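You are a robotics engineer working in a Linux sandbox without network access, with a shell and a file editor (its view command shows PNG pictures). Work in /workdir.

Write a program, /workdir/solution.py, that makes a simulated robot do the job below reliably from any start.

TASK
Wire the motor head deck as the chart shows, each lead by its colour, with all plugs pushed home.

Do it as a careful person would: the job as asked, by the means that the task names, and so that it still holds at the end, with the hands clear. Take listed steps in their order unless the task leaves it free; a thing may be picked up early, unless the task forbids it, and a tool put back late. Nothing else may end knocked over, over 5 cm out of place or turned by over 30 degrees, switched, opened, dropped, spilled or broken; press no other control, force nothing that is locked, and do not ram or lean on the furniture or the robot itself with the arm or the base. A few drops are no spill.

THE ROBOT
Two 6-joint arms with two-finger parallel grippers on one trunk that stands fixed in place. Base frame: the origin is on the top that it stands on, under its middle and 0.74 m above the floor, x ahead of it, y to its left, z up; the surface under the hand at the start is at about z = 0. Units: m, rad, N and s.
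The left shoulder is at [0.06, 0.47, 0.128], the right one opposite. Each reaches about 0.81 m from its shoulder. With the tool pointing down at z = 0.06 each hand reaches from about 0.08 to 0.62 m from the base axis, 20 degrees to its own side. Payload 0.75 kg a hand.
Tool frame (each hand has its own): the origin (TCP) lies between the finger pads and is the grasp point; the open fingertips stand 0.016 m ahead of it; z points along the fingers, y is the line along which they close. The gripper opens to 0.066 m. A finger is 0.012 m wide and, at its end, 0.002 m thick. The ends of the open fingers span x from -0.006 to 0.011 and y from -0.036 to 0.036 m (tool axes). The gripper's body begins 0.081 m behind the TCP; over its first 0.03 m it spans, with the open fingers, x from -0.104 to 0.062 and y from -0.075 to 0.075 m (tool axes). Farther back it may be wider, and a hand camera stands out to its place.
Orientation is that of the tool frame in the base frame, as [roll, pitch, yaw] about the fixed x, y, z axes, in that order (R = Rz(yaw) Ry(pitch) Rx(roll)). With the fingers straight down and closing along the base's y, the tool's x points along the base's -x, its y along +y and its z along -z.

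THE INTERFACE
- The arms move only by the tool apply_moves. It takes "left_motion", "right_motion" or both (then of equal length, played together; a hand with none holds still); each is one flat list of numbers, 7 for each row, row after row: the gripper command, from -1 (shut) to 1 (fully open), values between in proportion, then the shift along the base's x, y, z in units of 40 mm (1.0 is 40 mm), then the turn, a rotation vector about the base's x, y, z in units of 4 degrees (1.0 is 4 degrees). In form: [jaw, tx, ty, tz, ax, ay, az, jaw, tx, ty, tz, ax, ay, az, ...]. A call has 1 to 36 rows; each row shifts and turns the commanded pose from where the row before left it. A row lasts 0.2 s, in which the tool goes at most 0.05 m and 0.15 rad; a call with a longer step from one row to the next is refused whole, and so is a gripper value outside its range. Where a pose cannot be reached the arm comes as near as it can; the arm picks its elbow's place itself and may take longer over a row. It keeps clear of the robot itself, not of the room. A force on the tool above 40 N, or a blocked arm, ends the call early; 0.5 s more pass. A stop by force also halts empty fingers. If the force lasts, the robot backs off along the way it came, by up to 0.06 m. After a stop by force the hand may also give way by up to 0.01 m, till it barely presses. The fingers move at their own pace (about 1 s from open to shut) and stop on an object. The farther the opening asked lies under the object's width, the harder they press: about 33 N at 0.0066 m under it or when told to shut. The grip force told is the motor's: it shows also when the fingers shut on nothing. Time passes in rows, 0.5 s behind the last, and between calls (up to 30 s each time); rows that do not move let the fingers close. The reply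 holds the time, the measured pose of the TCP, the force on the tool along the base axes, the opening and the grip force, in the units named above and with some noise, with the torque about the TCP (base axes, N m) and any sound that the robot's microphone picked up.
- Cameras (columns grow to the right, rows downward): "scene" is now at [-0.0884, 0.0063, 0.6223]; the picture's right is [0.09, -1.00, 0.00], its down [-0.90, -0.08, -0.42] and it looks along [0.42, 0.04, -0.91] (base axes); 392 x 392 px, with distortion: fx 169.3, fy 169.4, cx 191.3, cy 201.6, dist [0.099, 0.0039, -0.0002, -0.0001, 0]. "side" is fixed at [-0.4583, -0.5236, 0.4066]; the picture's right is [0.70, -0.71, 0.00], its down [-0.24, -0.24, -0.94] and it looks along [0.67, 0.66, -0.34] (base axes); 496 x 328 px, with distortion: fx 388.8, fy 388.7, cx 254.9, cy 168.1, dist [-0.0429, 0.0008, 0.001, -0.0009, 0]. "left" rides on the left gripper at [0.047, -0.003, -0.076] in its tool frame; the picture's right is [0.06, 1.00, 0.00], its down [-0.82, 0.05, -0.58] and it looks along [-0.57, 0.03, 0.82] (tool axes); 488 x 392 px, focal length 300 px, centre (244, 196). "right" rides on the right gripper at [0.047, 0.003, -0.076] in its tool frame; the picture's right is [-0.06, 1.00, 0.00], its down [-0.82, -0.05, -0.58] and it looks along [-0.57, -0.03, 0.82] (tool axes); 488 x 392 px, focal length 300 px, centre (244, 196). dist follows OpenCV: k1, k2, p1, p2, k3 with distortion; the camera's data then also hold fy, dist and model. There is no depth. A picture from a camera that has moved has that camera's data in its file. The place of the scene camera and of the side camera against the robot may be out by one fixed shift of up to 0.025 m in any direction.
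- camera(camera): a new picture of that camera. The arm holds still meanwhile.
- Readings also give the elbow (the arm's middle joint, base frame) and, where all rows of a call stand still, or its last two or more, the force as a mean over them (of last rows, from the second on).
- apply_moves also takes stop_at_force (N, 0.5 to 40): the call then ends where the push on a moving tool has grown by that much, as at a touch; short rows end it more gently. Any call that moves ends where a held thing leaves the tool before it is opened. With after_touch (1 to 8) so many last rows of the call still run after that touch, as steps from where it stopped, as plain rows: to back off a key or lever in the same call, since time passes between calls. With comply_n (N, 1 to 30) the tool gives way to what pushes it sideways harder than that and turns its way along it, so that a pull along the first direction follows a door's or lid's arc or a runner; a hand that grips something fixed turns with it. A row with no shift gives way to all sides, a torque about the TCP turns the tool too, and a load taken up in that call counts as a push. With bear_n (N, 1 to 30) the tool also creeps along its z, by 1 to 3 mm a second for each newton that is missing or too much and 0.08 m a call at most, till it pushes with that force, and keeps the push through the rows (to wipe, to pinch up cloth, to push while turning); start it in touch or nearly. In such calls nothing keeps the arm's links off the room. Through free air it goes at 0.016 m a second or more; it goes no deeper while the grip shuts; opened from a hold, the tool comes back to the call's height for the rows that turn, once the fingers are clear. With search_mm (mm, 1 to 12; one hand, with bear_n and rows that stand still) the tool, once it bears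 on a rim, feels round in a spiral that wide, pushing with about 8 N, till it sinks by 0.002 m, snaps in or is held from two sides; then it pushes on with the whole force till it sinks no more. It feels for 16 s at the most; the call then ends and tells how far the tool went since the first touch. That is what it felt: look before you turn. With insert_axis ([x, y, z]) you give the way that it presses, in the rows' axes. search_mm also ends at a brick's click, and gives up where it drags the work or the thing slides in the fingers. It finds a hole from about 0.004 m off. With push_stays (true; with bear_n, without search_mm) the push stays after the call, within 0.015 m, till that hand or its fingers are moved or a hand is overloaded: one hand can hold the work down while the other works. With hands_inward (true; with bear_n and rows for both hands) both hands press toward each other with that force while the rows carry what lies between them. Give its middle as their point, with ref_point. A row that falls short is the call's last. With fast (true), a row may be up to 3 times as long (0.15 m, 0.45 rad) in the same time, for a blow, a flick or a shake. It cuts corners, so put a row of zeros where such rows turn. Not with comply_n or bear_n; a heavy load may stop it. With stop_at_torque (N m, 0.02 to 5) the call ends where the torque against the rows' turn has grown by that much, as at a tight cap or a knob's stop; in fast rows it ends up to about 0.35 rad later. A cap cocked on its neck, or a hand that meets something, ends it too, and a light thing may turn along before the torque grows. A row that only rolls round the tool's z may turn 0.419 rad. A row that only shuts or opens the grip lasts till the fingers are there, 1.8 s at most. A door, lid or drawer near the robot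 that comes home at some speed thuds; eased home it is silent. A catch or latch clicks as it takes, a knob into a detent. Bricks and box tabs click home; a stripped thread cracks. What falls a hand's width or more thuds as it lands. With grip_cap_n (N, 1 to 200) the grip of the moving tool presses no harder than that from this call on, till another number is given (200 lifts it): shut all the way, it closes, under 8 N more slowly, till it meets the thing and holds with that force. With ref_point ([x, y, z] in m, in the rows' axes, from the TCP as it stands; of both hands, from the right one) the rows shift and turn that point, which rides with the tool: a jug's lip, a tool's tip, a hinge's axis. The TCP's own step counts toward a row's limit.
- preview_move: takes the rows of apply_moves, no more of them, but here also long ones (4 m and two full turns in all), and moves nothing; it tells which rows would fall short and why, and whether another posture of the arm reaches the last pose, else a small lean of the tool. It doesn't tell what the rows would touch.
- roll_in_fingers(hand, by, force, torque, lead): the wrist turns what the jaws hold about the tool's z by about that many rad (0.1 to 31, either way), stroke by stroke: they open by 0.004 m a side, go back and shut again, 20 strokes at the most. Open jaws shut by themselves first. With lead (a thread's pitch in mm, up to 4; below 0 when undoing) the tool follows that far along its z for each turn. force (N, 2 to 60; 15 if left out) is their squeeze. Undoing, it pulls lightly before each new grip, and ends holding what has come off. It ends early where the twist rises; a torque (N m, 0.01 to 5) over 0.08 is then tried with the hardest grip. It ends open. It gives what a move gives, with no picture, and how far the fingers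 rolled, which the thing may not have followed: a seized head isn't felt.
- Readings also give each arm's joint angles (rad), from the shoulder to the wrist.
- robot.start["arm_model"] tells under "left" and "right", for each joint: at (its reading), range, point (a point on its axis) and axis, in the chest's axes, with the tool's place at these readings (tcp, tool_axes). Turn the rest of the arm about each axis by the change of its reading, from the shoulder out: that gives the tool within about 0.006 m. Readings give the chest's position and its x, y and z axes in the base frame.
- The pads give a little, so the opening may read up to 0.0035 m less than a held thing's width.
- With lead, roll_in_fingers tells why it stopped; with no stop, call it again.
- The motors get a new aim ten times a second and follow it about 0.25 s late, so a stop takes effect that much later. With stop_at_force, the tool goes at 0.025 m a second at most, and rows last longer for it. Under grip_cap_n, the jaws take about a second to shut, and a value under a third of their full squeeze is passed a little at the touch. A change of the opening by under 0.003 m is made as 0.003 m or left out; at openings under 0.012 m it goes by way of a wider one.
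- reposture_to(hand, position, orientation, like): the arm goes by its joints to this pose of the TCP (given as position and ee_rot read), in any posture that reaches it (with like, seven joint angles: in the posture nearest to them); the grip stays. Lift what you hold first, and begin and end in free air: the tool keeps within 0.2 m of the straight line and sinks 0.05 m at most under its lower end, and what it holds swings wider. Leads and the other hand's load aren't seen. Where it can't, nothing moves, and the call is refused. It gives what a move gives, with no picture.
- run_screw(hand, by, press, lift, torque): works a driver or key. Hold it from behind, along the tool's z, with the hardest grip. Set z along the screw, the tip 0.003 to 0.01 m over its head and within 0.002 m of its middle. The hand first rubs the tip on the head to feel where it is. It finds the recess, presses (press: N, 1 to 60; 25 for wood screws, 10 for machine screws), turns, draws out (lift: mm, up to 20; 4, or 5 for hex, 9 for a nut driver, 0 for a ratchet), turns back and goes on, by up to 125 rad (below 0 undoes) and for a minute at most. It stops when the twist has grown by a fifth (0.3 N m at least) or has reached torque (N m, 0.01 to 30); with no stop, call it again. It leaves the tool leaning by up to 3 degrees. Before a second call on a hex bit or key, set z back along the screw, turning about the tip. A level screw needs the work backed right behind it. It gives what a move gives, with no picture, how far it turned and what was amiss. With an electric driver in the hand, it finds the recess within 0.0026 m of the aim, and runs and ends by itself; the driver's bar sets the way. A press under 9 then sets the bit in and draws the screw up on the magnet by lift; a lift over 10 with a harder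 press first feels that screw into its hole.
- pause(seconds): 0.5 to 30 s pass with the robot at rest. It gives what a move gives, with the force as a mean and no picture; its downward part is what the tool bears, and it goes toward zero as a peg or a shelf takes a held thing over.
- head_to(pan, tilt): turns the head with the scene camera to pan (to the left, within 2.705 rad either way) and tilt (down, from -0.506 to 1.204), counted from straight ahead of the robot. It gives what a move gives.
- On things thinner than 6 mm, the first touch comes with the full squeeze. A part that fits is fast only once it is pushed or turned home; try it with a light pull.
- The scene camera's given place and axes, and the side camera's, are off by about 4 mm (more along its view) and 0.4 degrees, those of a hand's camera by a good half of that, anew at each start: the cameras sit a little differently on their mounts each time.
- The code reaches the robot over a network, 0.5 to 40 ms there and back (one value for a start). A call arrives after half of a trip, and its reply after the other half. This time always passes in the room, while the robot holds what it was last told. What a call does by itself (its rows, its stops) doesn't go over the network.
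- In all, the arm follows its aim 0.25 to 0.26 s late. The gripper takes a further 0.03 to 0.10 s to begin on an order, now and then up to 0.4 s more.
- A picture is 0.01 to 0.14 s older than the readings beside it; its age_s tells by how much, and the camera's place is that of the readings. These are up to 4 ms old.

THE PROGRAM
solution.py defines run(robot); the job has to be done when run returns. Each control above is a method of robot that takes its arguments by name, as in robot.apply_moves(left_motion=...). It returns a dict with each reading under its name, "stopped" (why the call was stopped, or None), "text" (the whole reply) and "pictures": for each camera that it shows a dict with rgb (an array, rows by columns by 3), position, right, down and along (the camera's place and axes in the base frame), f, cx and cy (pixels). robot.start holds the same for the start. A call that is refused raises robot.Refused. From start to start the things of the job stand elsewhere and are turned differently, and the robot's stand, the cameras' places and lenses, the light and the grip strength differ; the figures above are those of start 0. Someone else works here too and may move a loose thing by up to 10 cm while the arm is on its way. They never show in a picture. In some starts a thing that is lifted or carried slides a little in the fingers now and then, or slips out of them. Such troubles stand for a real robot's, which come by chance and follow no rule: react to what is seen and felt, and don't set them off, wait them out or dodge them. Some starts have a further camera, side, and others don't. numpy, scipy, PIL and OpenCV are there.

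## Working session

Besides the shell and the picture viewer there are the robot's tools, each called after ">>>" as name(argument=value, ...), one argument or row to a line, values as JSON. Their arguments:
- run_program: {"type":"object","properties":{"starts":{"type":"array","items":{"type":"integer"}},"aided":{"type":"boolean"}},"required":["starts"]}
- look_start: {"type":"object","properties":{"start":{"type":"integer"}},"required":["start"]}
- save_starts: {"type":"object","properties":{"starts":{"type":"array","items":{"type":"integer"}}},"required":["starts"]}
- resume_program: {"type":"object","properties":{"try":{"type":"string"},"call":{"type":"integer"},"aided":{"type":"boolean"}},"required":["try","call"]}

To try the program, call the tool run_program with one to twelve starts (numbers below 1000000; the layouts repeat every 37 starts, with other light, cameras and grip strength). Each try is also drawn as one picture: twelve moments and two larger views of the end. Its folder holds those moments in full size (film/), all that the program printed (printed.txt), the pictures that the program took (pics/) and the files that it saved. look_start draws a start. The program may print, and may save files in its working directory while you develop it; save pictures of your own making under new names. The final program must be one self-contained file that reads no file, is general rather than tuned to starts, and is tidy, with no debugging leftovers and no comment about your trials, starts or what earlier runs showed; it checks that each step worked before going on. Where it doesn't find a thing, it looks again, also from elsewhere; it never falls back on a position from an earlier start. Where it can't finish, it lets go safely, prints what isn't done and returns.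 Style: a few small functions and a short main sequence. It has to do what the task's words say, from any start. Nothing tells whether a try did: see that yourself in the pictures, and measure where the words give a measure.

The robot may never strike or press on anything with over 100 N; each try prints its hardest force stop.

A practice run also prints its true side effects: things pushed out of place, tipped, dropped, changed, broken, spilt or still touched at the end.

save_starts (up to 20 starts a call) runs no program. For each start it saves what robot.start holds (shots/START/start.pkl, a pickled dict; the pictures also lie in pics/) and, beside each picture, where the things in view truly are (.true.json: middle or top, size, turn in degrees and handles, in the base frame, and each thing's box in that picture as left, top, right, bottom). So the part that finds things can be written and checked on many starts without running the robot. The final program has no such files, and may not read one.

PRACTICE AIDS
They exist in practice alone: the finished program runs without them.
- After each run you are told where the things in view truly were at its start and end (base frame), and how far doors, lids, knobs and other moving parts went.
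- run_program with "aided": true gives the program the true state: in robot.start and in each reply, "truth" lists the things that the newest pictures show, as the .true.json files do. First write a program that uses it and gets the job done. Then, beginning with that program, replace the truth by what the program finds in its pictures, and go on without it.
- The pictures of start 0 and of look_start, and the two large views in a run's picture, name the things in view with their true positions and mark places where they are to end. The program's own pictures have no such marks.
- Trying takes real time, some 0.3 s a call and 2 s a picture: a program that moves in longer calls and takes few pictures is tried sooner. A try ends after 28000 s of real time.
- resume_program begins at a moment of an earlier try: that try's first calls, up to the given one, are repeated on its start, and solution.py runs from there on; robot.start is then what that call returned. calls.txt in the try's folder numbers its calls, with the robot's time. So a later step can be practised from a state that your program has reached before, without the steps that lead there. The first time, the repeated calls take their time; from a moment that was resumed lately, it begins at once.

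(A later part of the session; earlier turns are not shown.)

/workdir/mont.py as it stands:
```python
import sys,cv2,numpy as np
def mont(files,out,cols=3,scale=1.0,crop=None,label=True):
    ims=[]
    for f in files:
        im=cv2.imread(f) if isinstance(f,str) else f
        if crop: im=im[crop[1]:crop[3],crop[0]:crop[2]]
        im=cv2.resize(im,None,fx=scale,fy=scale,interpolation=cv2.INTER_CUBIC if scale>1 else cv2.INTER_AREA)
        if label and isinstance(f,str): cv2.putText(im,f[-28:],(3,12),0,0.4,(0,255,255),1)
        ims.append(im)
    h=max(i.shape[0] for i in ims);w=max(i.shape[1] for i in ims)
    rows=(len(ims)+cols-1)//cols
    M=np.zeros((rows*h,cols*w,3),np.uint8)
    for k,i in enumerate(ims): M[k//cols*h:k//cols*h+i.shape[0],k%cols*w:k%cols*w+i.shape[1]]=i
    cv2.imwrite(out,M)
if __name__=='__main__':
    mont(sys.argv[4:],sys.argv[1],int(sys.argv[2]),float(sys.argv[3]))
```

View /workdir/tmp/a.png

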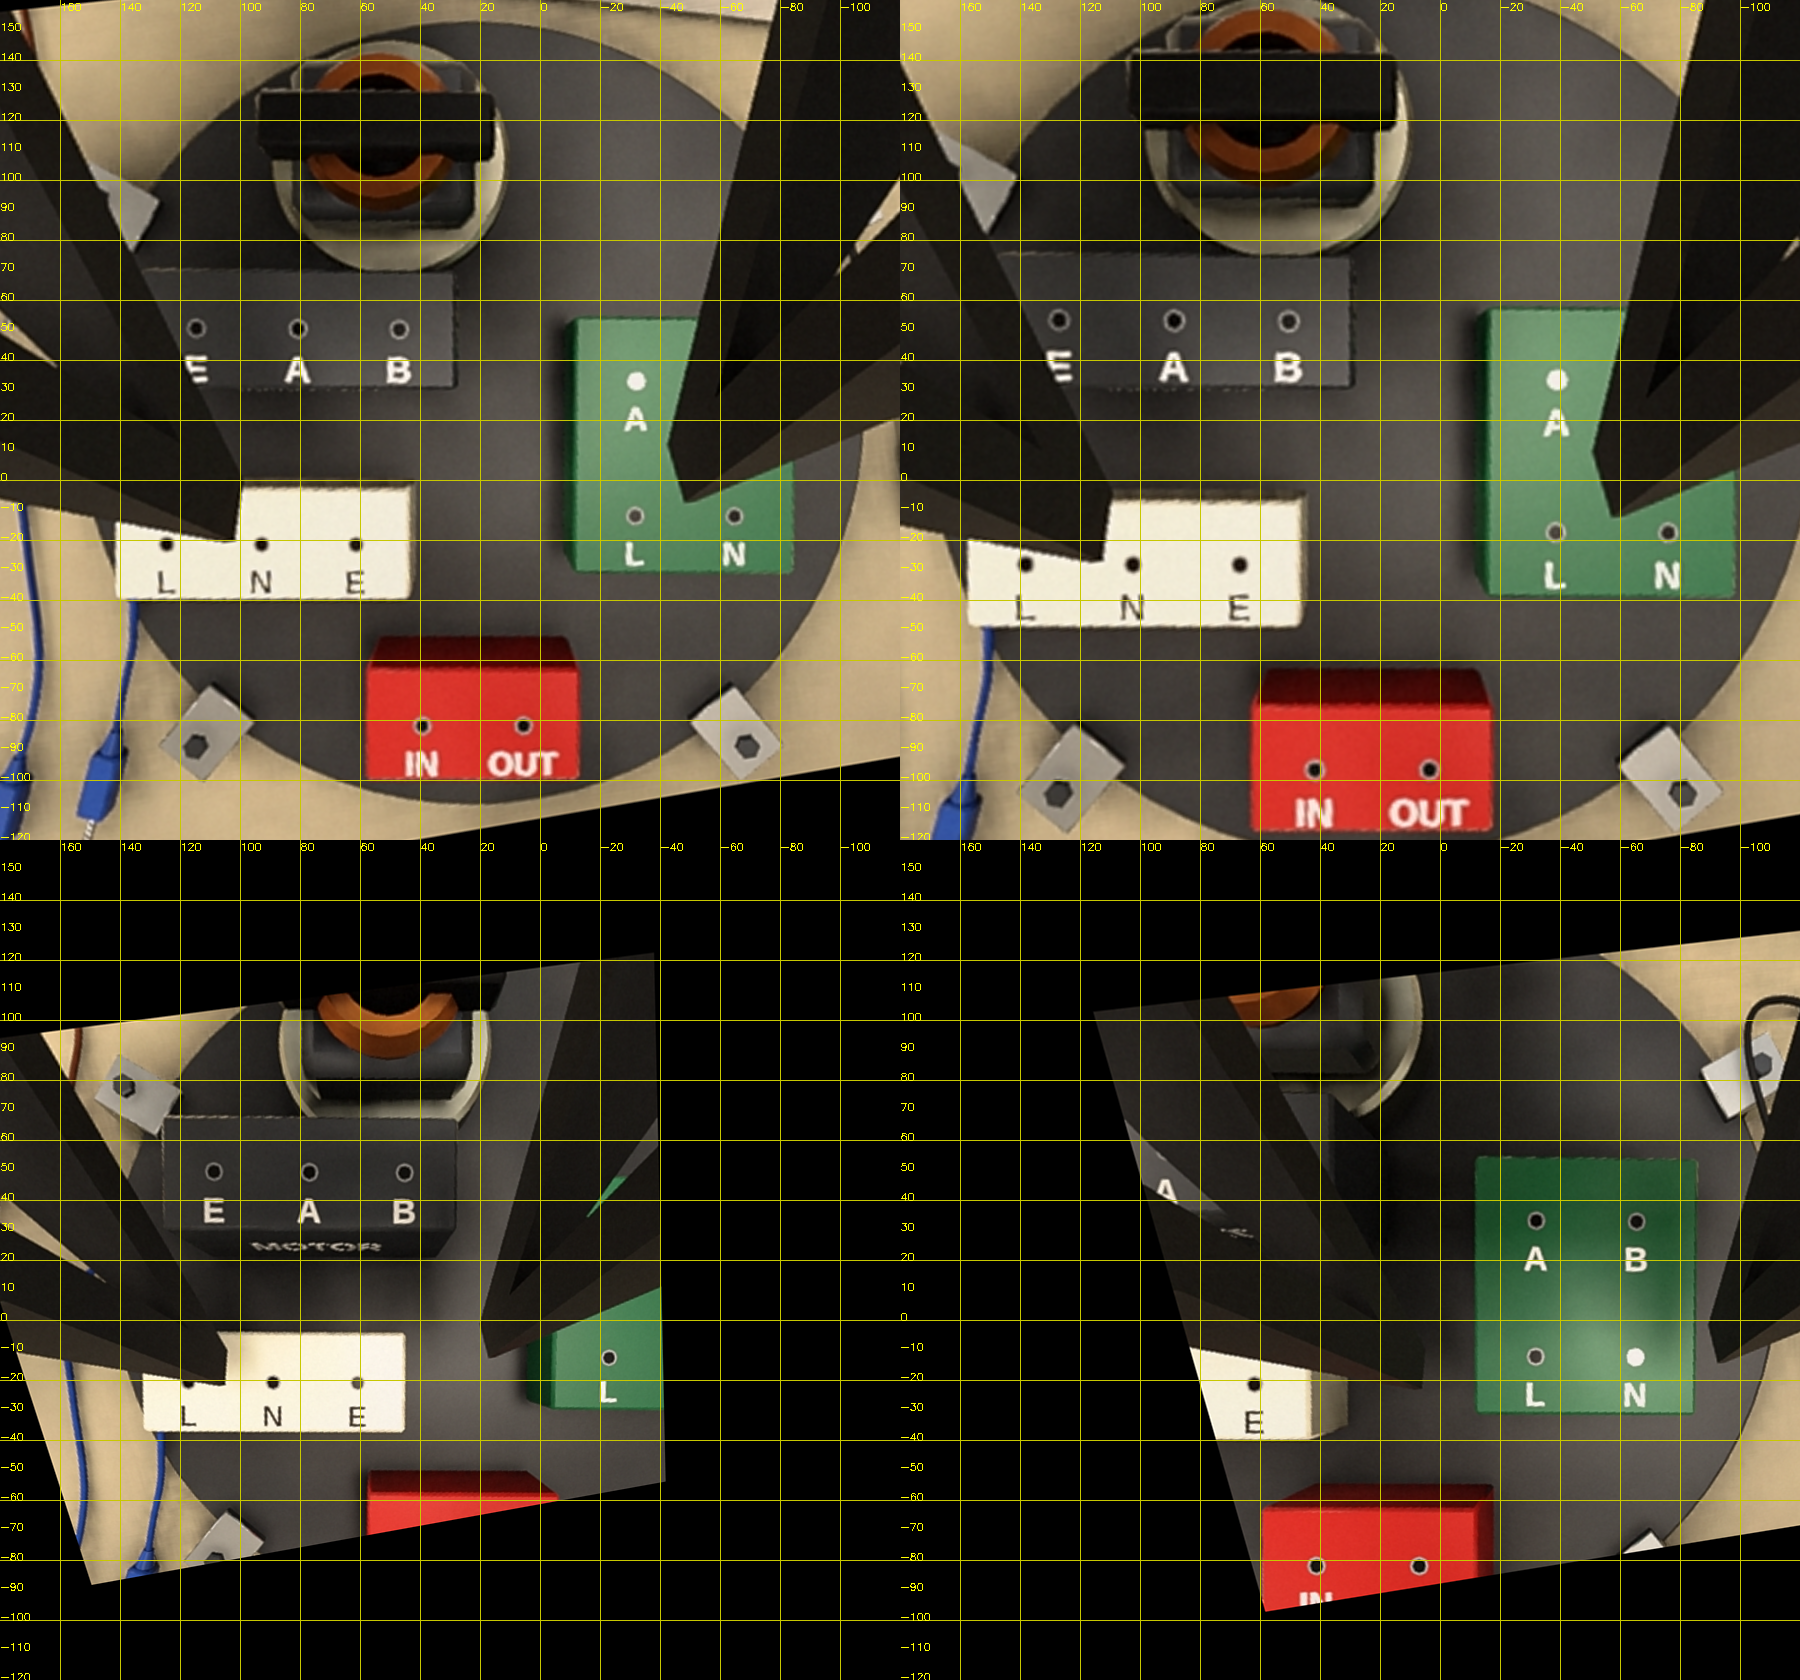

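```bash
cd /workdir; cat > dev/base1.py <<'E'
import numpy as np, cv2, pickle, time
from scipy.spatial.transform import Rotation as Rot
np.set_printoptions(precision=4, suppress=True, linewidth=160)
def unit(v):
    v=np.asarray(v,float); return v/np.linalg.norm(v)
def toolR(yaw, lean):
    R0=np.array([[1,0,0],[0,-1,0],[0,0,-1.]])
    return Rot.from_euler('z',yaw,degrees=True).as_matrix()@R0@Rot.from_euler('y',lean,degrees=True).as_matrix()
class Bot:
    def __init__(s,robot):
        s.r=robot; s.last=robot.start; s.log=[]; s.truth=robot.start.get('truth')
        s.jaw={h:(1. if s.last[h+'_gripper_width']>.06 else -1. if s.last[h+'_grip_force']>3 else s.last[h+'_gripper_width']/0.033-1) for h in('left','right')}
    def pose(s,h):
        return np.array(s.last[h+'_position'],float),Rot.from_euler('xyz',s.last[h+'_ee_rot']).as_matrix()
    def raw(s,h,rows,tag='',**kw):
        s.last=s.r.apply_moves(**{h+'_motion':[float(x) for r in rows for x in r]},**kw); s.report(h,tag); return s.last
    def row(s,h,dp=(0,0,0),dr=(0,0,0)):
        return [s.jaw[h]]+list(np.array(dp)/0.04)+list(np.array(dr)/4)
    def rel(s,h,dp=(0,0,0),dr=(0,0,0),step=0.03,hold=0,tag='',n=None,**kw):
        dp=np.array(dp,float);dr=np.array(dr,float)
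        n=n or max(1,int(np.ceil(np.linalg.norm(dp)/step)),int(np.ceil(np.linalg.norm(dr)/7.5)))
        return s.raw(h,[s.row(h,dp/n,dr/n)]*n+[s.row(h)]*hold,tag,**kw)
    def go(s,h,p,R,it=1,**kw):
        for i in range(it):
            p0,R0=s.pose(h)
            s.rel(h,np.array(p)-p0,Rot.from_matrix(R@R0.T).as_rotvec(degrees=True),**kw)
        return s.last
    def grip(s,h,w,hold=1,**kw):
        s.jaw[h]=float(np.clip(w/0.033-1,-1,1)); s.rel(h,hold=hold,tag='grip',**kw)
    def report(s,h,tag):
        p,R=s.pose(h); L=s.last
        extra={k:v for k,v in L.items() if not k.startswith(('left_','right_','chest','head','left joints','right joints')) and k not in('text','t','truth','pictures','stopped')}
        print('t=%.1f'%L['t'],tag,h[0],(p*1e3).round(1),'rpy',np.degrees(L[h+'_ee_rot']).round(1),'F',L[h+'_ft_force'],'w',L[h+'_gripper_width'],L[h+'_grip_force'],L['stopped'] or '',extra or '')
        s.log.append(dict(tag=tag,cam=None,last={k:v for k,v in L.items() if k!='pictures'}))
    def pic(s,c,tag=''):
        r=s.r.camera(camera=c); s.truth=r.get('truth')
        s.log.append(dict(tag=tag,cam=c,reply=r,last={k:v for k,v in s.last.items() if k!='pictures'}))
        return r['pictures'][c]
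    def plugs(s,col):
        t=s.truth['things'] if isinstance(s.truth,dict) else s.truth
        return [x for x in t if x['name']==col+' bullet plug']
    def tell(s,col):
        print('   truth',[(x['centre'],x.get('yaw'),x.get('tilt')) for x in s.plugs(col)])
    def save(s):
        pickle.dump(s.log,open('log.pkl','wb'))
E
cat > dev/e3.py <<'E'
def run(robot):
    b=Bot(robot); h='left'
    b.go('right',[0.25,-0.2,0.22],toolR(180,0))
    b.go(h,[0.2,0.2,0.2],toolR(180,0))
    b.go(h,[0.2,0.1,0.15],toolR(180,0))
    b.rel(h,hold=4,tag='hold')
    for d in ([0,0.001,0],[0,-0.001,0],[0.001,0,0],[0,0,-0.001],[0,0,0.001]):
        for i in range(4): b.rel(h,np.array(d)*3,tag=str(d))
    rows=[]
    for k in range(12):
        a=0.012*(1-k/12)*(-1)**k
        rows.append(np.array([a,a,a]))
    rows=np.diff(np.array([[0,0,0]]+rows+[[0,0,0]]),axis=0)
    b.raw(h,[b.row(h,r) for r in rows],'dither')
    R=toolR(165,30); c=np.array([0.082,0.234,0])
    b.jaw[h]=-0.1
    b.go(h,c+[0,0,0.05]-R[:,2]*[.01,.01,0],R,it=2)
    b.pic(h)
    b.go(h,c+[0,0,0.03]-R[:,2]*[.01,.01,0],R,it=2)
    b.pic(h)
    for i in range(12):
        b.rel(h,[0,0,-0.003],tag='down',hold=2)
        if b.last['left_ft_force'][2]>10: break
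    b.pic(h)
    b.rel(h,[0,0,0.006],tag='up',hold=2)
    b.grip(h,0,hold=5)
    b.pic(h); b.tell('blue')
    b.rel(h,[0,0,0.06]); b.pic(h); b.tell('blue'); b.pic('side')
    b.go(h,[0.2,0.2,0.14],toolR(165,0)); b.pic(h); b.tell('blue'); b.pic('side')
    b.go(h,[0.208,0.124,0.14],toolR(90,-55)); b.pic(h); b.tell('blue'); b.pic('side')
    b.go('right',[0.2,-0.0,0.17],toolR(270,-30)); b.pic('right')
    b.go('right',[0.12,0.03,0.17],toolR(225,-30)); b.pic('right')
    b.save()
E
cat dev/base1.py dev/e3.py > solution.py
```

```text
(no output)
```

>>> run_program(
  starts=[0],
  aided=true,
)

```text
start 0: the program ran to its end; ended at 49 s after 54 calls; force stops 0; side effects: wd blue a is still touched; picture: runs/005_start0/film.png
truly, at the start (base frame, m): brown lead middle [0.376, 0.249, 0.002]; brown bullet plug middle [0.283, 0.264, 0.006], turned -101.0 degrees; brown bullet plug middle [0.297, 0.227, 0.006], turned -101.0 degrees; black lead middle [0.302, -0.116, 0.009]; black bullet plug middle [0.207, -0.13, 0.006], turned -76.0 degrees; black bullet plug middle [0.234, -0.158, 0.006], turned -76.0 degrees; blue lead middle [0.183, 0.203, 0.01]; blue bullet plug middle [0.082, 0.234, 0.006], turned -105.0 degrees; blue bullet plug middle [0.093, 0.196, 0.006], turned -105.0 degrees; green lead middle [0.286, 0.391, 0.002]; green bullet plug middle [0.204, 0.445, 0.006], turned -114.0 degrees; green bullet plug middle [0.208, 0.406, 0.006], turned -114.0 degrees; red lead middle [0.19, -0.198, 0.002]; red bullet plug middle [0.089, -0.157, 0.006], turned -103.0 degrees; red bullet plug middle [0.1, -0.195, 0.006], turned -103.0 degrees; white lead middle [0.148, -0.273, 0.002]
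truly, at the end (base frame, m): brown lead middle [0.376, 0.249, 0.002]; brown bullet plug middle [0.283, 0.264, 0.006], turned -101.0 degrees; brown bullet plug middle [0.297, 0.227, 0.006], turned -101.0 degrees; black lead middle [0.302, -0.116, 0.009]; black bullet plug middle [0.207, -0.13, 0.006], turned -76.0 degrees; black bullet plug middle [0.234, -0.158, 0.006], turned -76.0 degrees; blue lead middle [0.211, 0.148, 0.081]; blue bullet plug middle [0.218, 0.114, 0.145], turned -175.0 degrees; blue bullet plug middle [0.094, 0.183, 0.008], turned 78.0 degrees; green lead middle [0.286, 0.391, 0.002]; green bullet plug middle [0.204, 0.445, 0.006], turned -114.0 degrees; green bullet plug middle [0.208, 0.406, 0.006], turned -114.0 degrees; red lead middle [0.19, -0.198, 0.002]; red bullet plug middle [0.089, -0.157, 0.006], turned -103.0 degrees; red bullet plug middle [0.1, -0.195, 0.006], turned -103.0 degrees; white lead middle [0.148, -0.273, 0.002]
[0, 0, -0.001] l [207.4 100.7 142.1] rpy [-179.3    0.3 -179.8] F [0.1, -0.5, 1.5] w 0.0659 0.1  
t=18.5 [0, 0, 0.001] l [206.7 102.6 141.1] rpy [-179.8    0.2 -179.8] F [0.3, 0.4, 0.5] w 0.0659 0.1  
t=19.2 [0, 0, 0.001] l [206.3 103.9 141. ] rpy [ 179.8    0.  -179.8] F [0.0, 1.5, -1.4] w 0.0659 0.1  
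t=19.9 [0, 0, 0.001] l [206.2 104.6 142.2] rpy [ 179.6   -0.1 -179.8] F [-0.9, 1.7, -2.2] w 0.0659 0.0  
t=20.7 [0, 0, 0.001] l [206.3 104.2 144.7] rpy [ 179.5   -0.1 -179.8] F [-0.8, 2.0, -1.3] w 0.0659 0.0  
t=23.8 dither l [208.  103.7 147.3] rpy [ 179.9    0.  -179.8] F [-0.9, 0.6, 0.6] w 0.0659 0.1  
t=25.8  l [ 86.2 231.9  54.7] rpy [179.9 -29.6 165.6] F [1.6, -1.3, -0.6] w 0.0299 0.0  
t=26.5  l [ 86.9 231.9  52.6] rpy [-179.3  -29.8  164.5] F [-0.5, 0.2, 1.7] w 0.0299 0.0  
t=27.3  l [ 87.1 232.3  31.4] rpy [-179.8  -29.7  165.2] F [0.5, -1.0, 1.6] w 0.0299 0.1  
t=28.0  l [ 86.9 233.4  28.6] rpy [179.9 -30.1 165.2] F [-0.2, -0.9, 0.8] w 0.0299 0.1  
t=29.2 down l [ 86.9 233.   25.7] rpy [179.9 -30.2 165.2] F [-0.3, -0.2, 1.6] w 0.0299 0.1  
t=30.3 down l [ 87.  232.9  22.9] rpy [179.9 -30.2 165.3] F [-1.0, -0.5, 0.8] w 0.0299 0.0  
t=31.4 down l [ 87.2 232.3  19.9] rpy [179.9 -30.2 165.2] F [0.1, -0.6, 0.3] w 0.0299 0.1  
t=32.6 down l [ 87.1 232.9  17.2] rpy [-180.   -30.2  165.3] F [-0.1, -0.5, 0.6] w 0.0299 0.0  
t=33.7 down l [ 87.1 232.6  14.2] rpy [180.  -30.3 165.2] F [0.0, -0.4, 4.1] w 0.0299 0.0  
t=34.8 down l [ 87.1 232.4  14. ] rpy [-179.8  -30.4  165.1] F [1.0, 2.7, 12.7] w 0.0295 0.1  
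t=36.0 up l [ 86.9 234.3  14.7] rpy [179.8 -30.7 165.1] F [1.0, -0.7, -0.8] w 0.0299 0.0  
t=38.1 grip l [ 86.5 234.8  15.3] rpy [179.7 -31.  165. ] F [-0.6, 0.1, -0.3] w 0.0097 32.9  
   truth [([0.082, 0.232, 0.006], -98.0, 90), ([0.093, 0.196, 0.006], -105.0, 90)]
t=39.1  l [ 85.6 237.1  70.3] rpy [179.2 -31.5 165. ] F [-0.3, 0.4, -2.2] w 0.0097 32.6  
   truth [([0.08, 0.234, 0.062], -99.0, 91), ([0.093, 0.196, 0.006], -105.0, 90)]
t=40.7  l [197.4 198.8 140.1] rpy [179.8  -0.5 164.4] F [0.0, 0.2, -1.3] w 0.0097 33.2  
   truth [([0.196, 0.197, 0.129], -99.0, 61), ([0.094, 0.196, 0.006], -98.0, 90)]
t=44.0  l [210.1 120.1 145.2] rpy [-177.6   56.1   91.1] F [0.1, -0.4, 1.1] w 0.0097 33.3  
   truth [([0.218, 0.114, 0.146], -175.0, 7), ([0.094, 0.186, 0.007], 71.0, 85)]
t=47.2  r [199.4  -4.3 165.6] rpy [178.3  28.8 -90.8] F [-0.9, -3.3, -0.9] w 0.0659 0.0  
t=49.2  r [121.9  31.6 170.3] rpy [-178.2   30.6 -133.1] F [-0.1, -3.9, -0.9] w 0.0659 0.0
```

```bash
cd /workdir; R=$(ls -d runs/* | tail -1); cut -c1-200 $R/printed.txt | head -42; python3 mont.py tmp/a.png 4 0.9 $(ls $R/pics/*.png | tail -n +5)
```

```text
t=1.1  r [ 252.6 -199.2  221.8] rpy [-179.9    0.   180. ] F [1.6, 2.3, 1.7] w 0.0659 0.1  
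t=3.1  l [202.4 198.8 204.7] rpy [-179.8    0.3  179.7] F [1.8, -2.0, 1.1] w 0.0659 0.2  
t=4.4  l [198.  108.  149.9] rpy [-180.     0.3 -179.9] F [-1.4, 2.6, -1.2] w 0.0659 0.0  
t=6.0 hold l [198.2 107.2 149.9] rpy [-179.9    0.3 -179.9] F [-0.9, 3.1, -0.4] w 0.0659 0.1  
t=6.7 [0, 0.001, 0] l [198.4 106.7 149.9] rpy [-179.8    0.4 -179.9] F [0.7, 0.1, 0.4] w 0.0659 0.0  
t=7.4 [0, 0.001, 0] l [197.6 108.3 147.3] rpy [ 179.9    0.3 -179.9] F [1.5, -2.8, 0.5] w 0.0659 0.1  
t=8.2 [0, 0.001, 0] l [196.7 111.1 146.2] rpy [ 179.8    0.2 -179.9] F [1.4, -3.5, 0.0] w 0.0659 0.1  
t=8.9 [0, 0.001, 0] l [195.9 113.3 145.9] rpy [ 179.8    0.2 -179.9] F [-0.5, -3.3, -0.1] w 0.0659 0.0  
t=9.6 [0, -0.001, 0] l [195.9 113.4 145.9] rpy [ 179.8    0.2 -179.9] F [-0.5, -0.4, -1.3] w 0.0659 0.1  
t=10.4 [0, -0.001, 0] l [196.5 112.1 147.9] rpy [ 180.     0.3 -179.9] F [-1.2, 1.8, -1.3] w 0.0659 0.1  
t=11.1 [0, -0.001, 0] l [197.7 109.1 148.5] rpy [-179.8    0.4 -179.9] F [-0.5, 3.2, -0.8] w 0.0659 0.1  
t=11.8 [0, -0.001, 0] l [197.7 105.9 148.5] rpy [-179.8    0.3 -179.8] F [-0.4, 2.8, -0.7] w 0.0659 0.0  
t=12.6 [0.001, 0, 0] l [197.5 104.8 147.9] rpy [-179.9    0.2 -179.8] F [-0.8, 2.8, 0.4] w 0.0659 0.0  
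t=13.3 [0.001, 0, 0] l [199.3 104.6 148.6] rpy [ 180.     0.1 -179.9] F [-1.5, 3.0, -0.5] w 0.0659 0.0  
t=14.1 [0.001, 0, 0] l [202.3 104.8 148.2] rpy [ 180.     0.1 -179.8] F [-1.9, 3.1, 0.1] w 0.0659 0.0  
t=14.8 [0.001, 0, 0] l [205.5 104.1 148.1] rpy [ 180.     0.1 -179.8] F [-1.1, 2.9, -1.0] w 0.0659 0.1  
t=15.5 [0, 0, -0.001] l [206.4 103.4 147.3] rpy [-179.9    0.1 -179.8] F [-1.5, 1.3, 0.7] w 0.0659 0.2  
t=16.3 [0, 0, -0.001] l [207.  101.8 146.9] rpy [-179.4    0.3 -179.8] F [0.2, -0.8, 1.7] w 0.0659 0.1  
t=17.0 [0, 0, -0.001] l [207.4 101.2 145.1] rpy [-179.3    0.3 -179.8] F [1.1, -0.1, 1.1] w 0.0659 0.0  
t=17.7 [0, 0, -0.001] l [207.4 100.7 142.1] rpy [-179.3    0.3 -179.8] F [0.1, -0.5, 1.5] w 0.0659 0.1  
t=18.5 [0, 0, 0.001] l [206.7 102.6 141.1] rpy [-179.8    0.2 -179.8] F [0.3, 0.4, 0.5] w 0.0659 0.1  
t=19.2 [0, 0, 0.001] l [206.3 103.9 141. ] rpy [ 179.8    0.  -179.8] F [0.0, 1.5, -1.4] w 0.0659 0.1  
t=19.9 [0, 0, 0.001] l [206.2 104.6 142.2] rpy [ 179.6   -0.1 -179.8] F [-0.9, 1.7, -2.2] w 0.0659 0.0  
t=20.7 [0, 0, 0.001] l [206.3 104.2 144.7] rpy [ 179.5   -0.1 -179.8] F [-0.8, 2.0, -1.3] w 0.0659 0.0  
t=23.8 dither l [208.  103.7 147.3] rpy [ 179.9    0.  -179.8] F [-0.9, 0.6, 0.6] w 0.0659 0.1  
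t=25.8  l [ 86.2 231.9  54.7] rpy [179.9 -29.6 165.6] F [1.6, -1.3, -0.6] w 0.0299 0.0  
t=26.5  l [ 86.9 231.9  52.6] rpy [-179.3  -29.8  164.5] F [-0.5, 0.2, 1.7] w 0.0299 0.0  
t=27.3  l [ 87.1 232.3  31.4] rpy [-179.8  -29.7  165.2] F [0.5, -1.0, 1.6] w 0.0299 0.1  
t=28.0  l [ 86.9 233.4  28.6] rpy [179.9 -30.1 165.2] F [-0.2, -0.9, 0.8] w 0.0299 0.1  
t=29.2 down l [ 86.9 233.   25.7] rpy [179.9 -30.2 165.2] F [-0.3, -0.2, 1.6] w 0.0299 0.1  
t=30.3 down l [ 87.  232.9  22.9] rpy [179.9 -30.2 165.3] F [-1.0, -0.5, 0.8] w 0.0299 0.0  
t=31.4 down l [ 87.2 232.3  19.9] rpy [179.9 -30.2 165.2] F [0.1, -0.6, 0.3] w 0.0299 0.1  
t=32.6 down l [ 87.1 232.9  17.2] rpy [-180.   -30.2  165.3] F [-0.1, -0.5, 0.6] w 0.0299 0.0  
t=33.7 down l [ 87.1 232.6  14.2] rpy [180.  -30.3 165.2] F [0.0, -0.4, 4.1] w 0.0299 0.0  
t=34.8 down l [ 87.1 232.4  14. ] rpy [-179.8  -30.4  165.1] F [1.0, 2.7, 12.7] w 0.0295 0.1  
t=36.0 up l [ 86.9 234.3  14.7] rpy [179.8 -30.7 165.1] F [1.0, -0.7, -0.8] w 0.0299 0.0  
t=38.1 grip l [ 86.5 234.8  15.3] rpy [179.7 -31.  165. ] F [-0.6, 0.1, -0.3] w 0.0097 32.9  
   truth [([0.082, 0.232, 0.006], -98.0, 90), ([0.093, 0.196, 0.006], -105.0, 90)]
t=39.1  l [ 85.6 237.1  70.3] rpy [179.2 -31.5 165. ] F [-0.3, 0.4, -2.2] w 0.0097 32.6  
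   truth [([0.08, 0.234, 0.062], -99.0, 91), ([0.093, 0.196, 0.006], -105.0, 90)]
t=40.7  l [197.4 198.8 140.1] rpy [179.8  -0.5 164.4] F [0.0, 0.2, -1.3] w 0.0097 33.2  
   truth [([0.196, 0.197, 0.129], -99.0, 61), ([0.094, 0.196, 0.006], -98.0, 90)]
```

View /workdir/tmp/a.png

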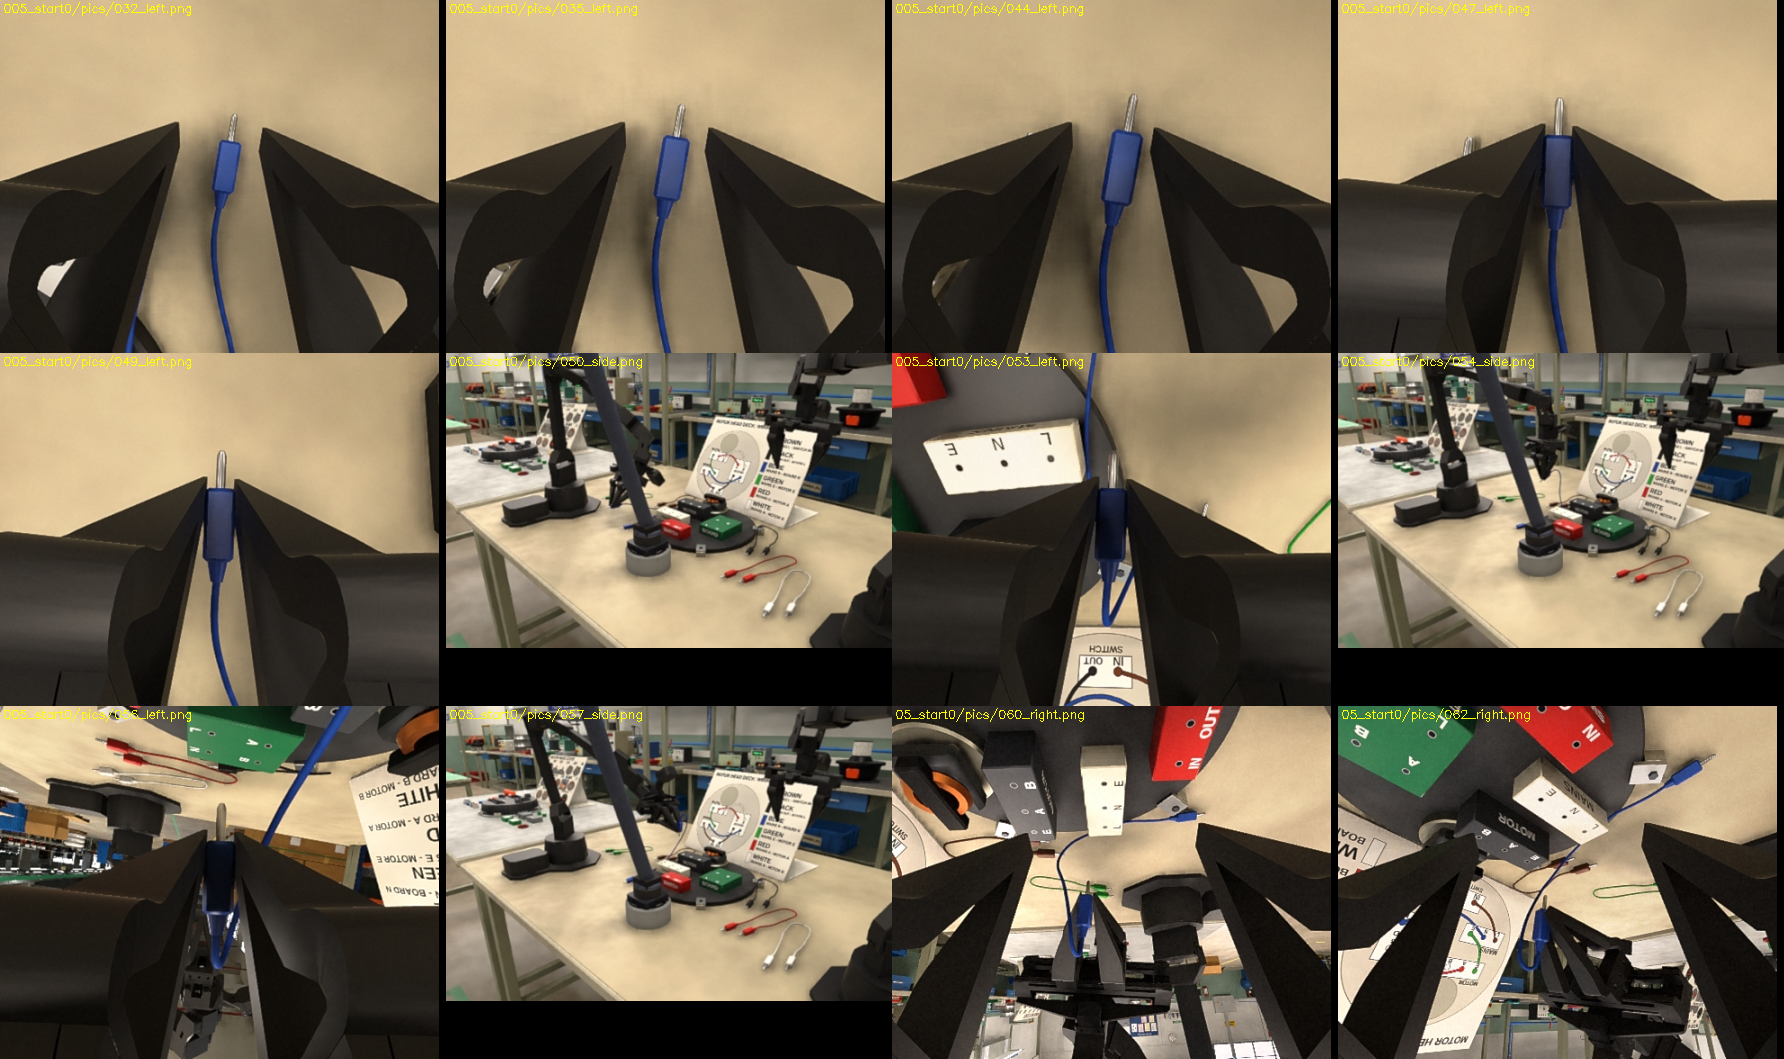

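```bash
cd /workdir; tail -8 runs/005_start0/calls.txt; cat >> dev/base1.py <<'E'
def plugaxis(x):
    hd=np.radians(x['yaw']-90); t=np.radians(x['tilt'])
    return np.array([np.sin(t)*np.cos(hd),np.sin(t)*np.sin(hd),-np.cos(t)])
def held(b,h,col):
    p=b.pose(h)[0]
    x=min(b.plugs(col),key=lambda x:np.linalg.norm(np.array(x['centre'])-p))
    d=plugaxis(x); return np.array(x['centre'])+0.024*d,d
def servo(b,h,col,goal,dg=(0,0,-1),it=3,cam='side'):
    for i in range(it):
        b.pic(cam); tip,d=held(b,h,col); p,R=b.pose(h)
        print('   tip',(tip*1e3).round(1),d.round(3))
        ax=np.cross(d,unit(dg)); Q=Rot.from_rotvec(ax).as_matrix()
        if i==it-1: break
        b.go(h,np.array(goal)-Q@(tip-p),Q@R,hold=1)
E
cat > dev/e4.py <<'E'
def run(robot):
    b=Bot(robot); h='left'
    b.go('right',[0.13,0.02,0.13],toolR(225,-30))
    S=np.array([0.2085,0.1241,0.041])
    servo(b,h,'blue',S+[0,0,0.03],it=2,cam='right')
    servo(b,h,'blue',S+[0,0,0.005],it=4,cam='right')
    b.pic(h)
    b.raw(h,[b.row(h)]*4,'search',bear_n=25,search_mm=5,insert_axis=[0,0,-1])
    print(b.last['text'][-700:])
    b.pic('right'); b.tell('blue'); b.pic(h)
    b.rel(h,[0,0,-0.004],tag='push',hold=2)
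    b.pic('right'); b.tell('blue')
    b.save()
E
cat dev/base1.py dev/e4.py > solution.py
```

```text
47 40.8 s camera
48 44.0 s apply_moves
49 44.1 s camera
50 44.1 s camera
51 47.2 s apply_moves
52 47.3 s camera
53 49.2 s apply_moves
54 49.2 s camera
```

>>> resume_program(
  try="005_start0",
  call=54,
  aided=true,
)

```text
start 0: the program ran to its end; ended at 68 s after 17 calls; force stops 0; side effects: wd blue a is still touched; picture: runs/006_start0/film.png
truly, at the start (base frame, m): brown lead middle [0.376, 0.249, 0.002]; brown bullet plug middle [0.283, 0.264, 0.006], turned -101.0 degrees; brown bullet plug middle [0.297, 0.227, 0.006], turned -101.0 degrees; black lead middle [0.302, -0.116, 0.009]; black bullet plug middle [0.207, -0.13, 0.006], turned -76.0 degrees; black bullet plug middle [0.234, -0.158, 0.006], turned -76.0 degrees; blue lead middle [0.183, 0.203, 0.01]; blue bullet plug middle [0.082, 0.234, 0.006], turned -105.0 degrees; blue bullet plug middle [0.093, 0.196, 0.006], turned -105.0 degrees; green lead middle [0.286, 0.391, 0.002]; green bullet plug middle [0.204, 0.445, 0.006], turned -114.0 degrees; green bullet plug middle [0.208, 0.406, 0.006], turned -114.0 degrees; red lead middle [0.19, -0.198, 0.002]; red bullet plug middle [0.089, -0.157, 0.006], turned -103.0 degrees; red bullet plug middle [0.1, -0.195, 0.006], turned -103.0 degrees; white lead middle [0.148, -0.273, 0.002]
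truly, at the end (base frame, m): brown lead middle [0.376, 0.249, 0.002]; brown bullet plug middle [0.283, 0.264, 0.006], turned -101.0 degrees; brown bullet plug middle [0.297, 0.227, 0.006], turned -101.0 degrees; black lead middle [0.302, -0.116, 0.009]; black bullet plug middle [0.207, -0.13, 0.006], turned -76.0 degrees; black bullet plug middle [0.234, -0.158, 0.006], turned -76.0 degrees; blue lead middle [0.217, 0.159, 0.045]; blue bullet plug middle [0.211, 0.125, 0.066], turned -176.0 degrees; blue bullet plug middle [0.093, 0.183, 0.008], turned 78.0 degrees; green lead middle [0.286, 0.391, 0.002]; green bullet plug middle [0.204, 0.445, 0.006], turned -114.0 degrees; green bullet plug middle [0.208, 0.406, 0.006], turned -114.0 degrees; red lead middle [0.19, -0.198, 0.002]; red bullet plug middle [0.089, -0.157, 0.006], turned -103.0 degrees; red bullet plug middle [0.1, -0.195, 0.006], turned -103.0 degrees; white lead middle [0.148, -0.273, 0.002]
t=50.2  r [125.   23.7 132.5] rpy [ 179.8   30.3 -134.8] F [0.2, 1.1, 0.6] w 0.0659 0.2  
   tip [217.7 116.9 121.2] [-0.011  0.121 -0.993]
t=51.4  l [200.5 130.2  93.4] rpy [-178.8   63.    90. ] F [-0.5, -0.6, 1.5] w 0.0097 32.6  
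   tip [211.7 127.9  69.2] [-0.011  0.121 -0.993]
   tip [211.7 127.9  69.2] [-0.011  0.121 -0.993]
t=52.4  l [197.9 128.8  69.9] rpy [-179.9   70.2   88.8] F [1.5, -0.7, 1.3] w 0.0097 32.7  
   tip [210.7 130.   46.5] [-0.015  0.207 -0.978]
t=53.5  l [197.  128.1  68.2] rpy [172.9  81.8  82.2] F [0.8, -0.6, 2.0] w 0.0097 32.8  
   tip [211.3 134.4  46.9] [-0.027  0.39  -0.921]
t=54.3  l [195.4 128.3  68. ] rpy [175.3  83.1  84.4] F [-0.2, 0.5, 1.6] w 0.0097 32.5  {'left hand out of reach, approached as far as the arm can': 'row 1 (row 1: joint 6 at its end (1 is at the shoulder); short by 0.002 m and 0.105 rad)'}
   tip [209.3 134.7  47.1] [-0.028  0.406 -0.914]
t=66.9 search l [195.8 128.3  65.1] rpy [176.4  82.8  85.4] F [0.1, 0.6, 1.4] w 0.0097 32.9  {'left hand out of reach, approached as far as the arm can': 'row 2, 3, 4 (row 2: joint 6 at its end (1 is at the shoulder); short by 0.0 m and 0.0 rad)'}
.354, 0.3879]
left hand out of reach, approached as far as the arm can: row 2, 3, 4 (row 2: joint 6 at its end (1 is at the shoulder); short by 0.0 m and 0.0 rad)
right_position: [0.1261, 0.0219, 0.1292]
right_ee_rot: [3.139, 0.525, -2.356]
right_ft_force: [0.1, 1.0, 0.5]
right_mean force: [-0.18, 1.43, 0.54]
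right_torque: [-0.06, 0.02, 0.0]
right_gripper_width: 0.0659
right_grip_force: 0.1
right_joint angles: [1.581, 0.271, 0.0, 1.635, -0.471, 0.904, 1.026]
right_elbow: [0.0591, -0.3321, 0.4009]
left joints allow a turn about the tool's z of: [0.0, -6.109]
chest position: [0.0001, -0.0003, 0.1279]
chest axes: [[1.0, 0.0, 0.0], [0.0, 1.0, 0.0], [0.0, 0.0, 1.0]]
head pan, tilt: [0.087, 1.134]
   truth [([0.21, 0.125, 0.066], -176.0, 24), ([0.093, 0.183, 0.008], 78.0, 80)]
t=67.7 push l [195.9 128.3  65.1] rpy [176.4  82.8  85.3] F [-0.4, -0.5, 1.6] w 0.0097 33.4  {'left hand out of reach, approached as far as the arm can': 'row 1 (row 1: joint 6 at its end (1 is at the shoulder); short by 0.005 m and 0.0 rad)'}
   truth [([0.211, 0.125, 0.066], -176.0, 24), ([0.093, 0.183, 0.008], 78.0, 80)]
```

```bash
cd /workdir; R=$(ls -d runs/* | tail -1); echo $R; cut -c1-200 $R/printed.txt | head -14; ls $R/pics/*.png | wc -l; python3 mont.py tmp/a.png 3 1.2 $(ls $R/pics/*.png | tail -n 6)
```

```text
runs/006_start0
t=50.2  r [125.   23.7 132.5] rpy [ 179.8   30.3 -134.8] F [0.2, 1.1, 0.6] w 0.0659 0.2  
   tip [217.7 116.9 121.2] [-0.011  0.121 -0.993]
t=51.4  l [200.5 130.2  93.4] rpy [-178.8   63.    90. ] F [-0.5, -0.6, 1.5] w 0.0097 32.6  
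   tip [211.7 127.9  69.2] [-0.011  0.121 -0.993]
   tip [211.7 127.9  69.2] [-0.011  0.121 -0.993]
t=52.4  l [197.9 128.8  69.9] rpy [-179.9   70.2   88.8] F [1.5, -0.7, 1.3] w 0.0097 32.7  
   tip [210.7 130.   46.5] [-0.015  0.207 -0.978]
t=53.5  l [197.  128.1  68.2] rpy [172.9  81.8  82.2] F [0.8, -0.6, 2.0] w 0.0097 32.8  
   tip [211.3 134.4  46.9] [-0.027  0.39  -0.921]
t=54.3  l [195.4 128.3  68. ] rpy [175.3  83.1  84.4] F [-0.2, 0.5, 1.6] w 0.0097 32.5  {'left hand out of reach, approached as far as the arm can': 'row 1 (row 1: joint 6 at its end (1 is at the shou
   tip [209.3 134.7  47.1] [-0.028  0.406 -0.914]
t=66.9 search l [195.8 128.3  65.1] rpy [176.4  82.8  85.4] F [0.1, 0.6, 1.4] w 0.0097 32.9  {'left hand out of reach, approached as far as the arm can': 'row 2, 3, 4 (row 2: joint 6 at its end (1 is 
.354, 0.3879]
left hand out of reach, approached as far as the arm can: row 2, 3, 4 (row 2: joint 6 at its end (1 is at the shoulder); short by 0.0 m and 0.0 rad)
11
```

View /workdir/tmp/a.png

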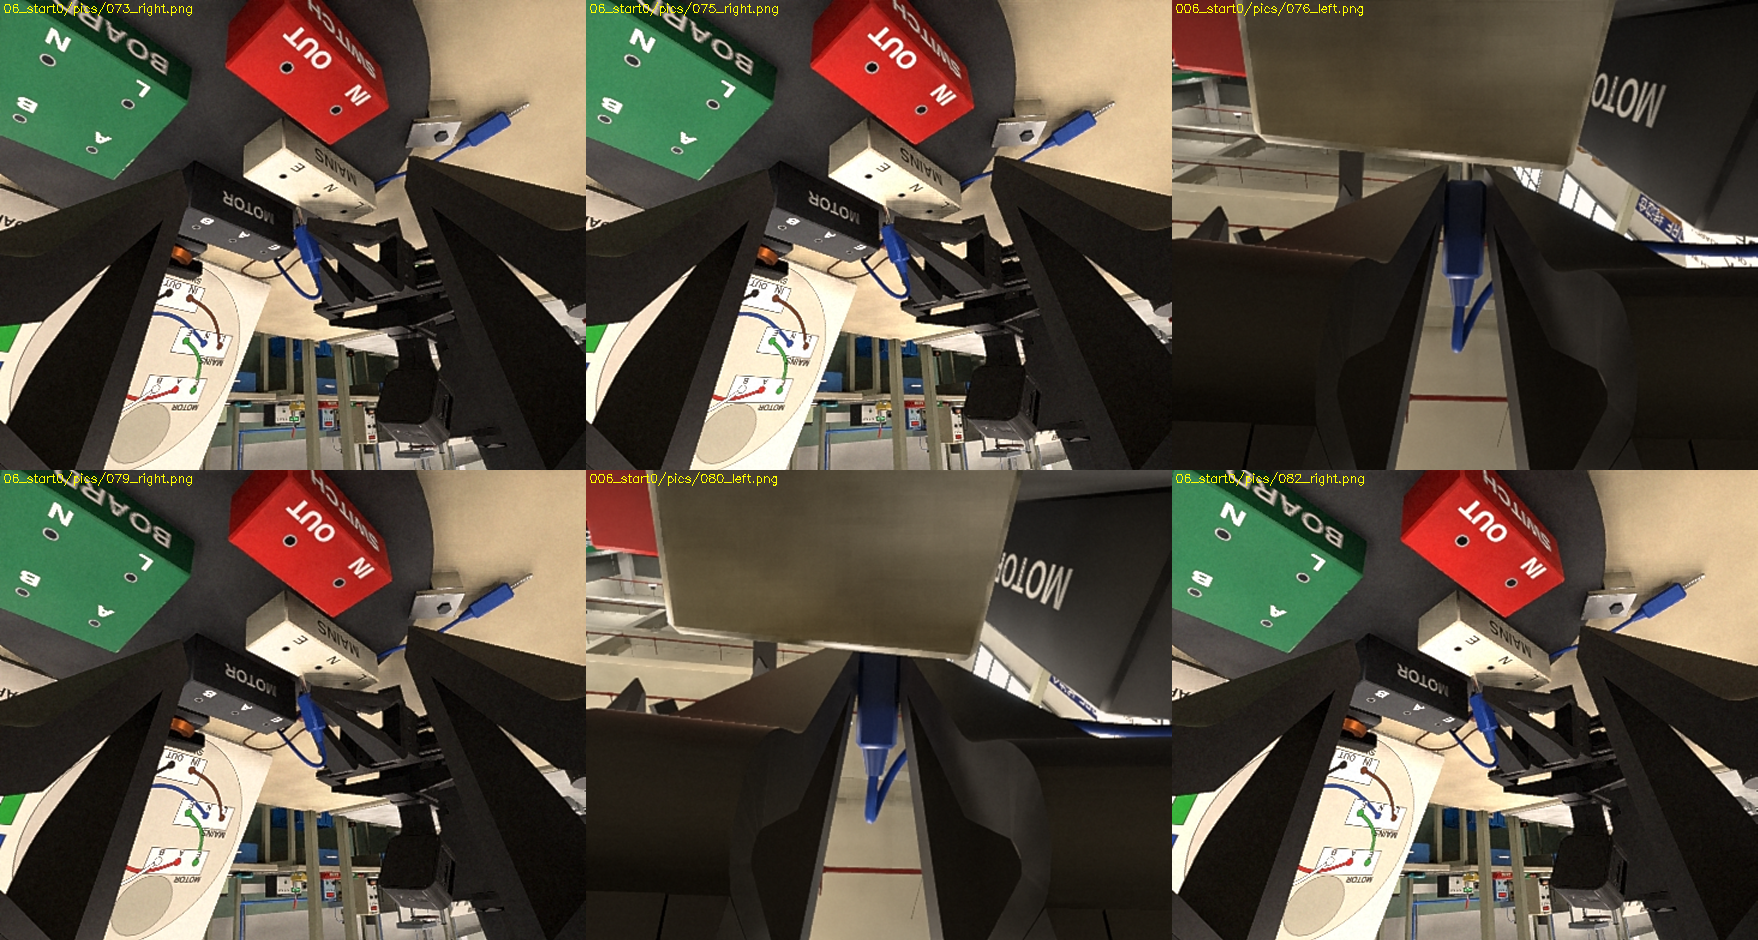

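```bash
cd /workdir; cat > dev/e5.py <<'E'
def run(robot):
    b=Bot(robot); h='left'
    b.go('right',[0.2,-0.2,0.2],toolR(180,0))
    b.go(h,[0.2,0.25,0.12],toolR(90,-45))
    b.go(h,[0.2,0.25,0.04],toolR(90,-45),it=2)
    b.pic(h); b.tell('blue')
    b.rel(h,grip_cap_n=6,hold=3,tag='cap')
    b.rel(h,[0,0,-0.03],n=15,stop_at_force=4,tag='touch')
    b.pic(h); b.tell('blue')
    for i in range(5):
        b.rel(h,[0,0.004,-0.001 if i<2 else -0.0005],n=2,tag='drag')
        b.pic(h); b.tell('blue')
    b.rel(h,[0,0,0.03],grip_cap_n=200,hold=2)
    b.pic(h); b.tell('blue')
    b.save()
E
cat dev/base1.py dev/e5.py > solution.py
```

```text
(no output)
```

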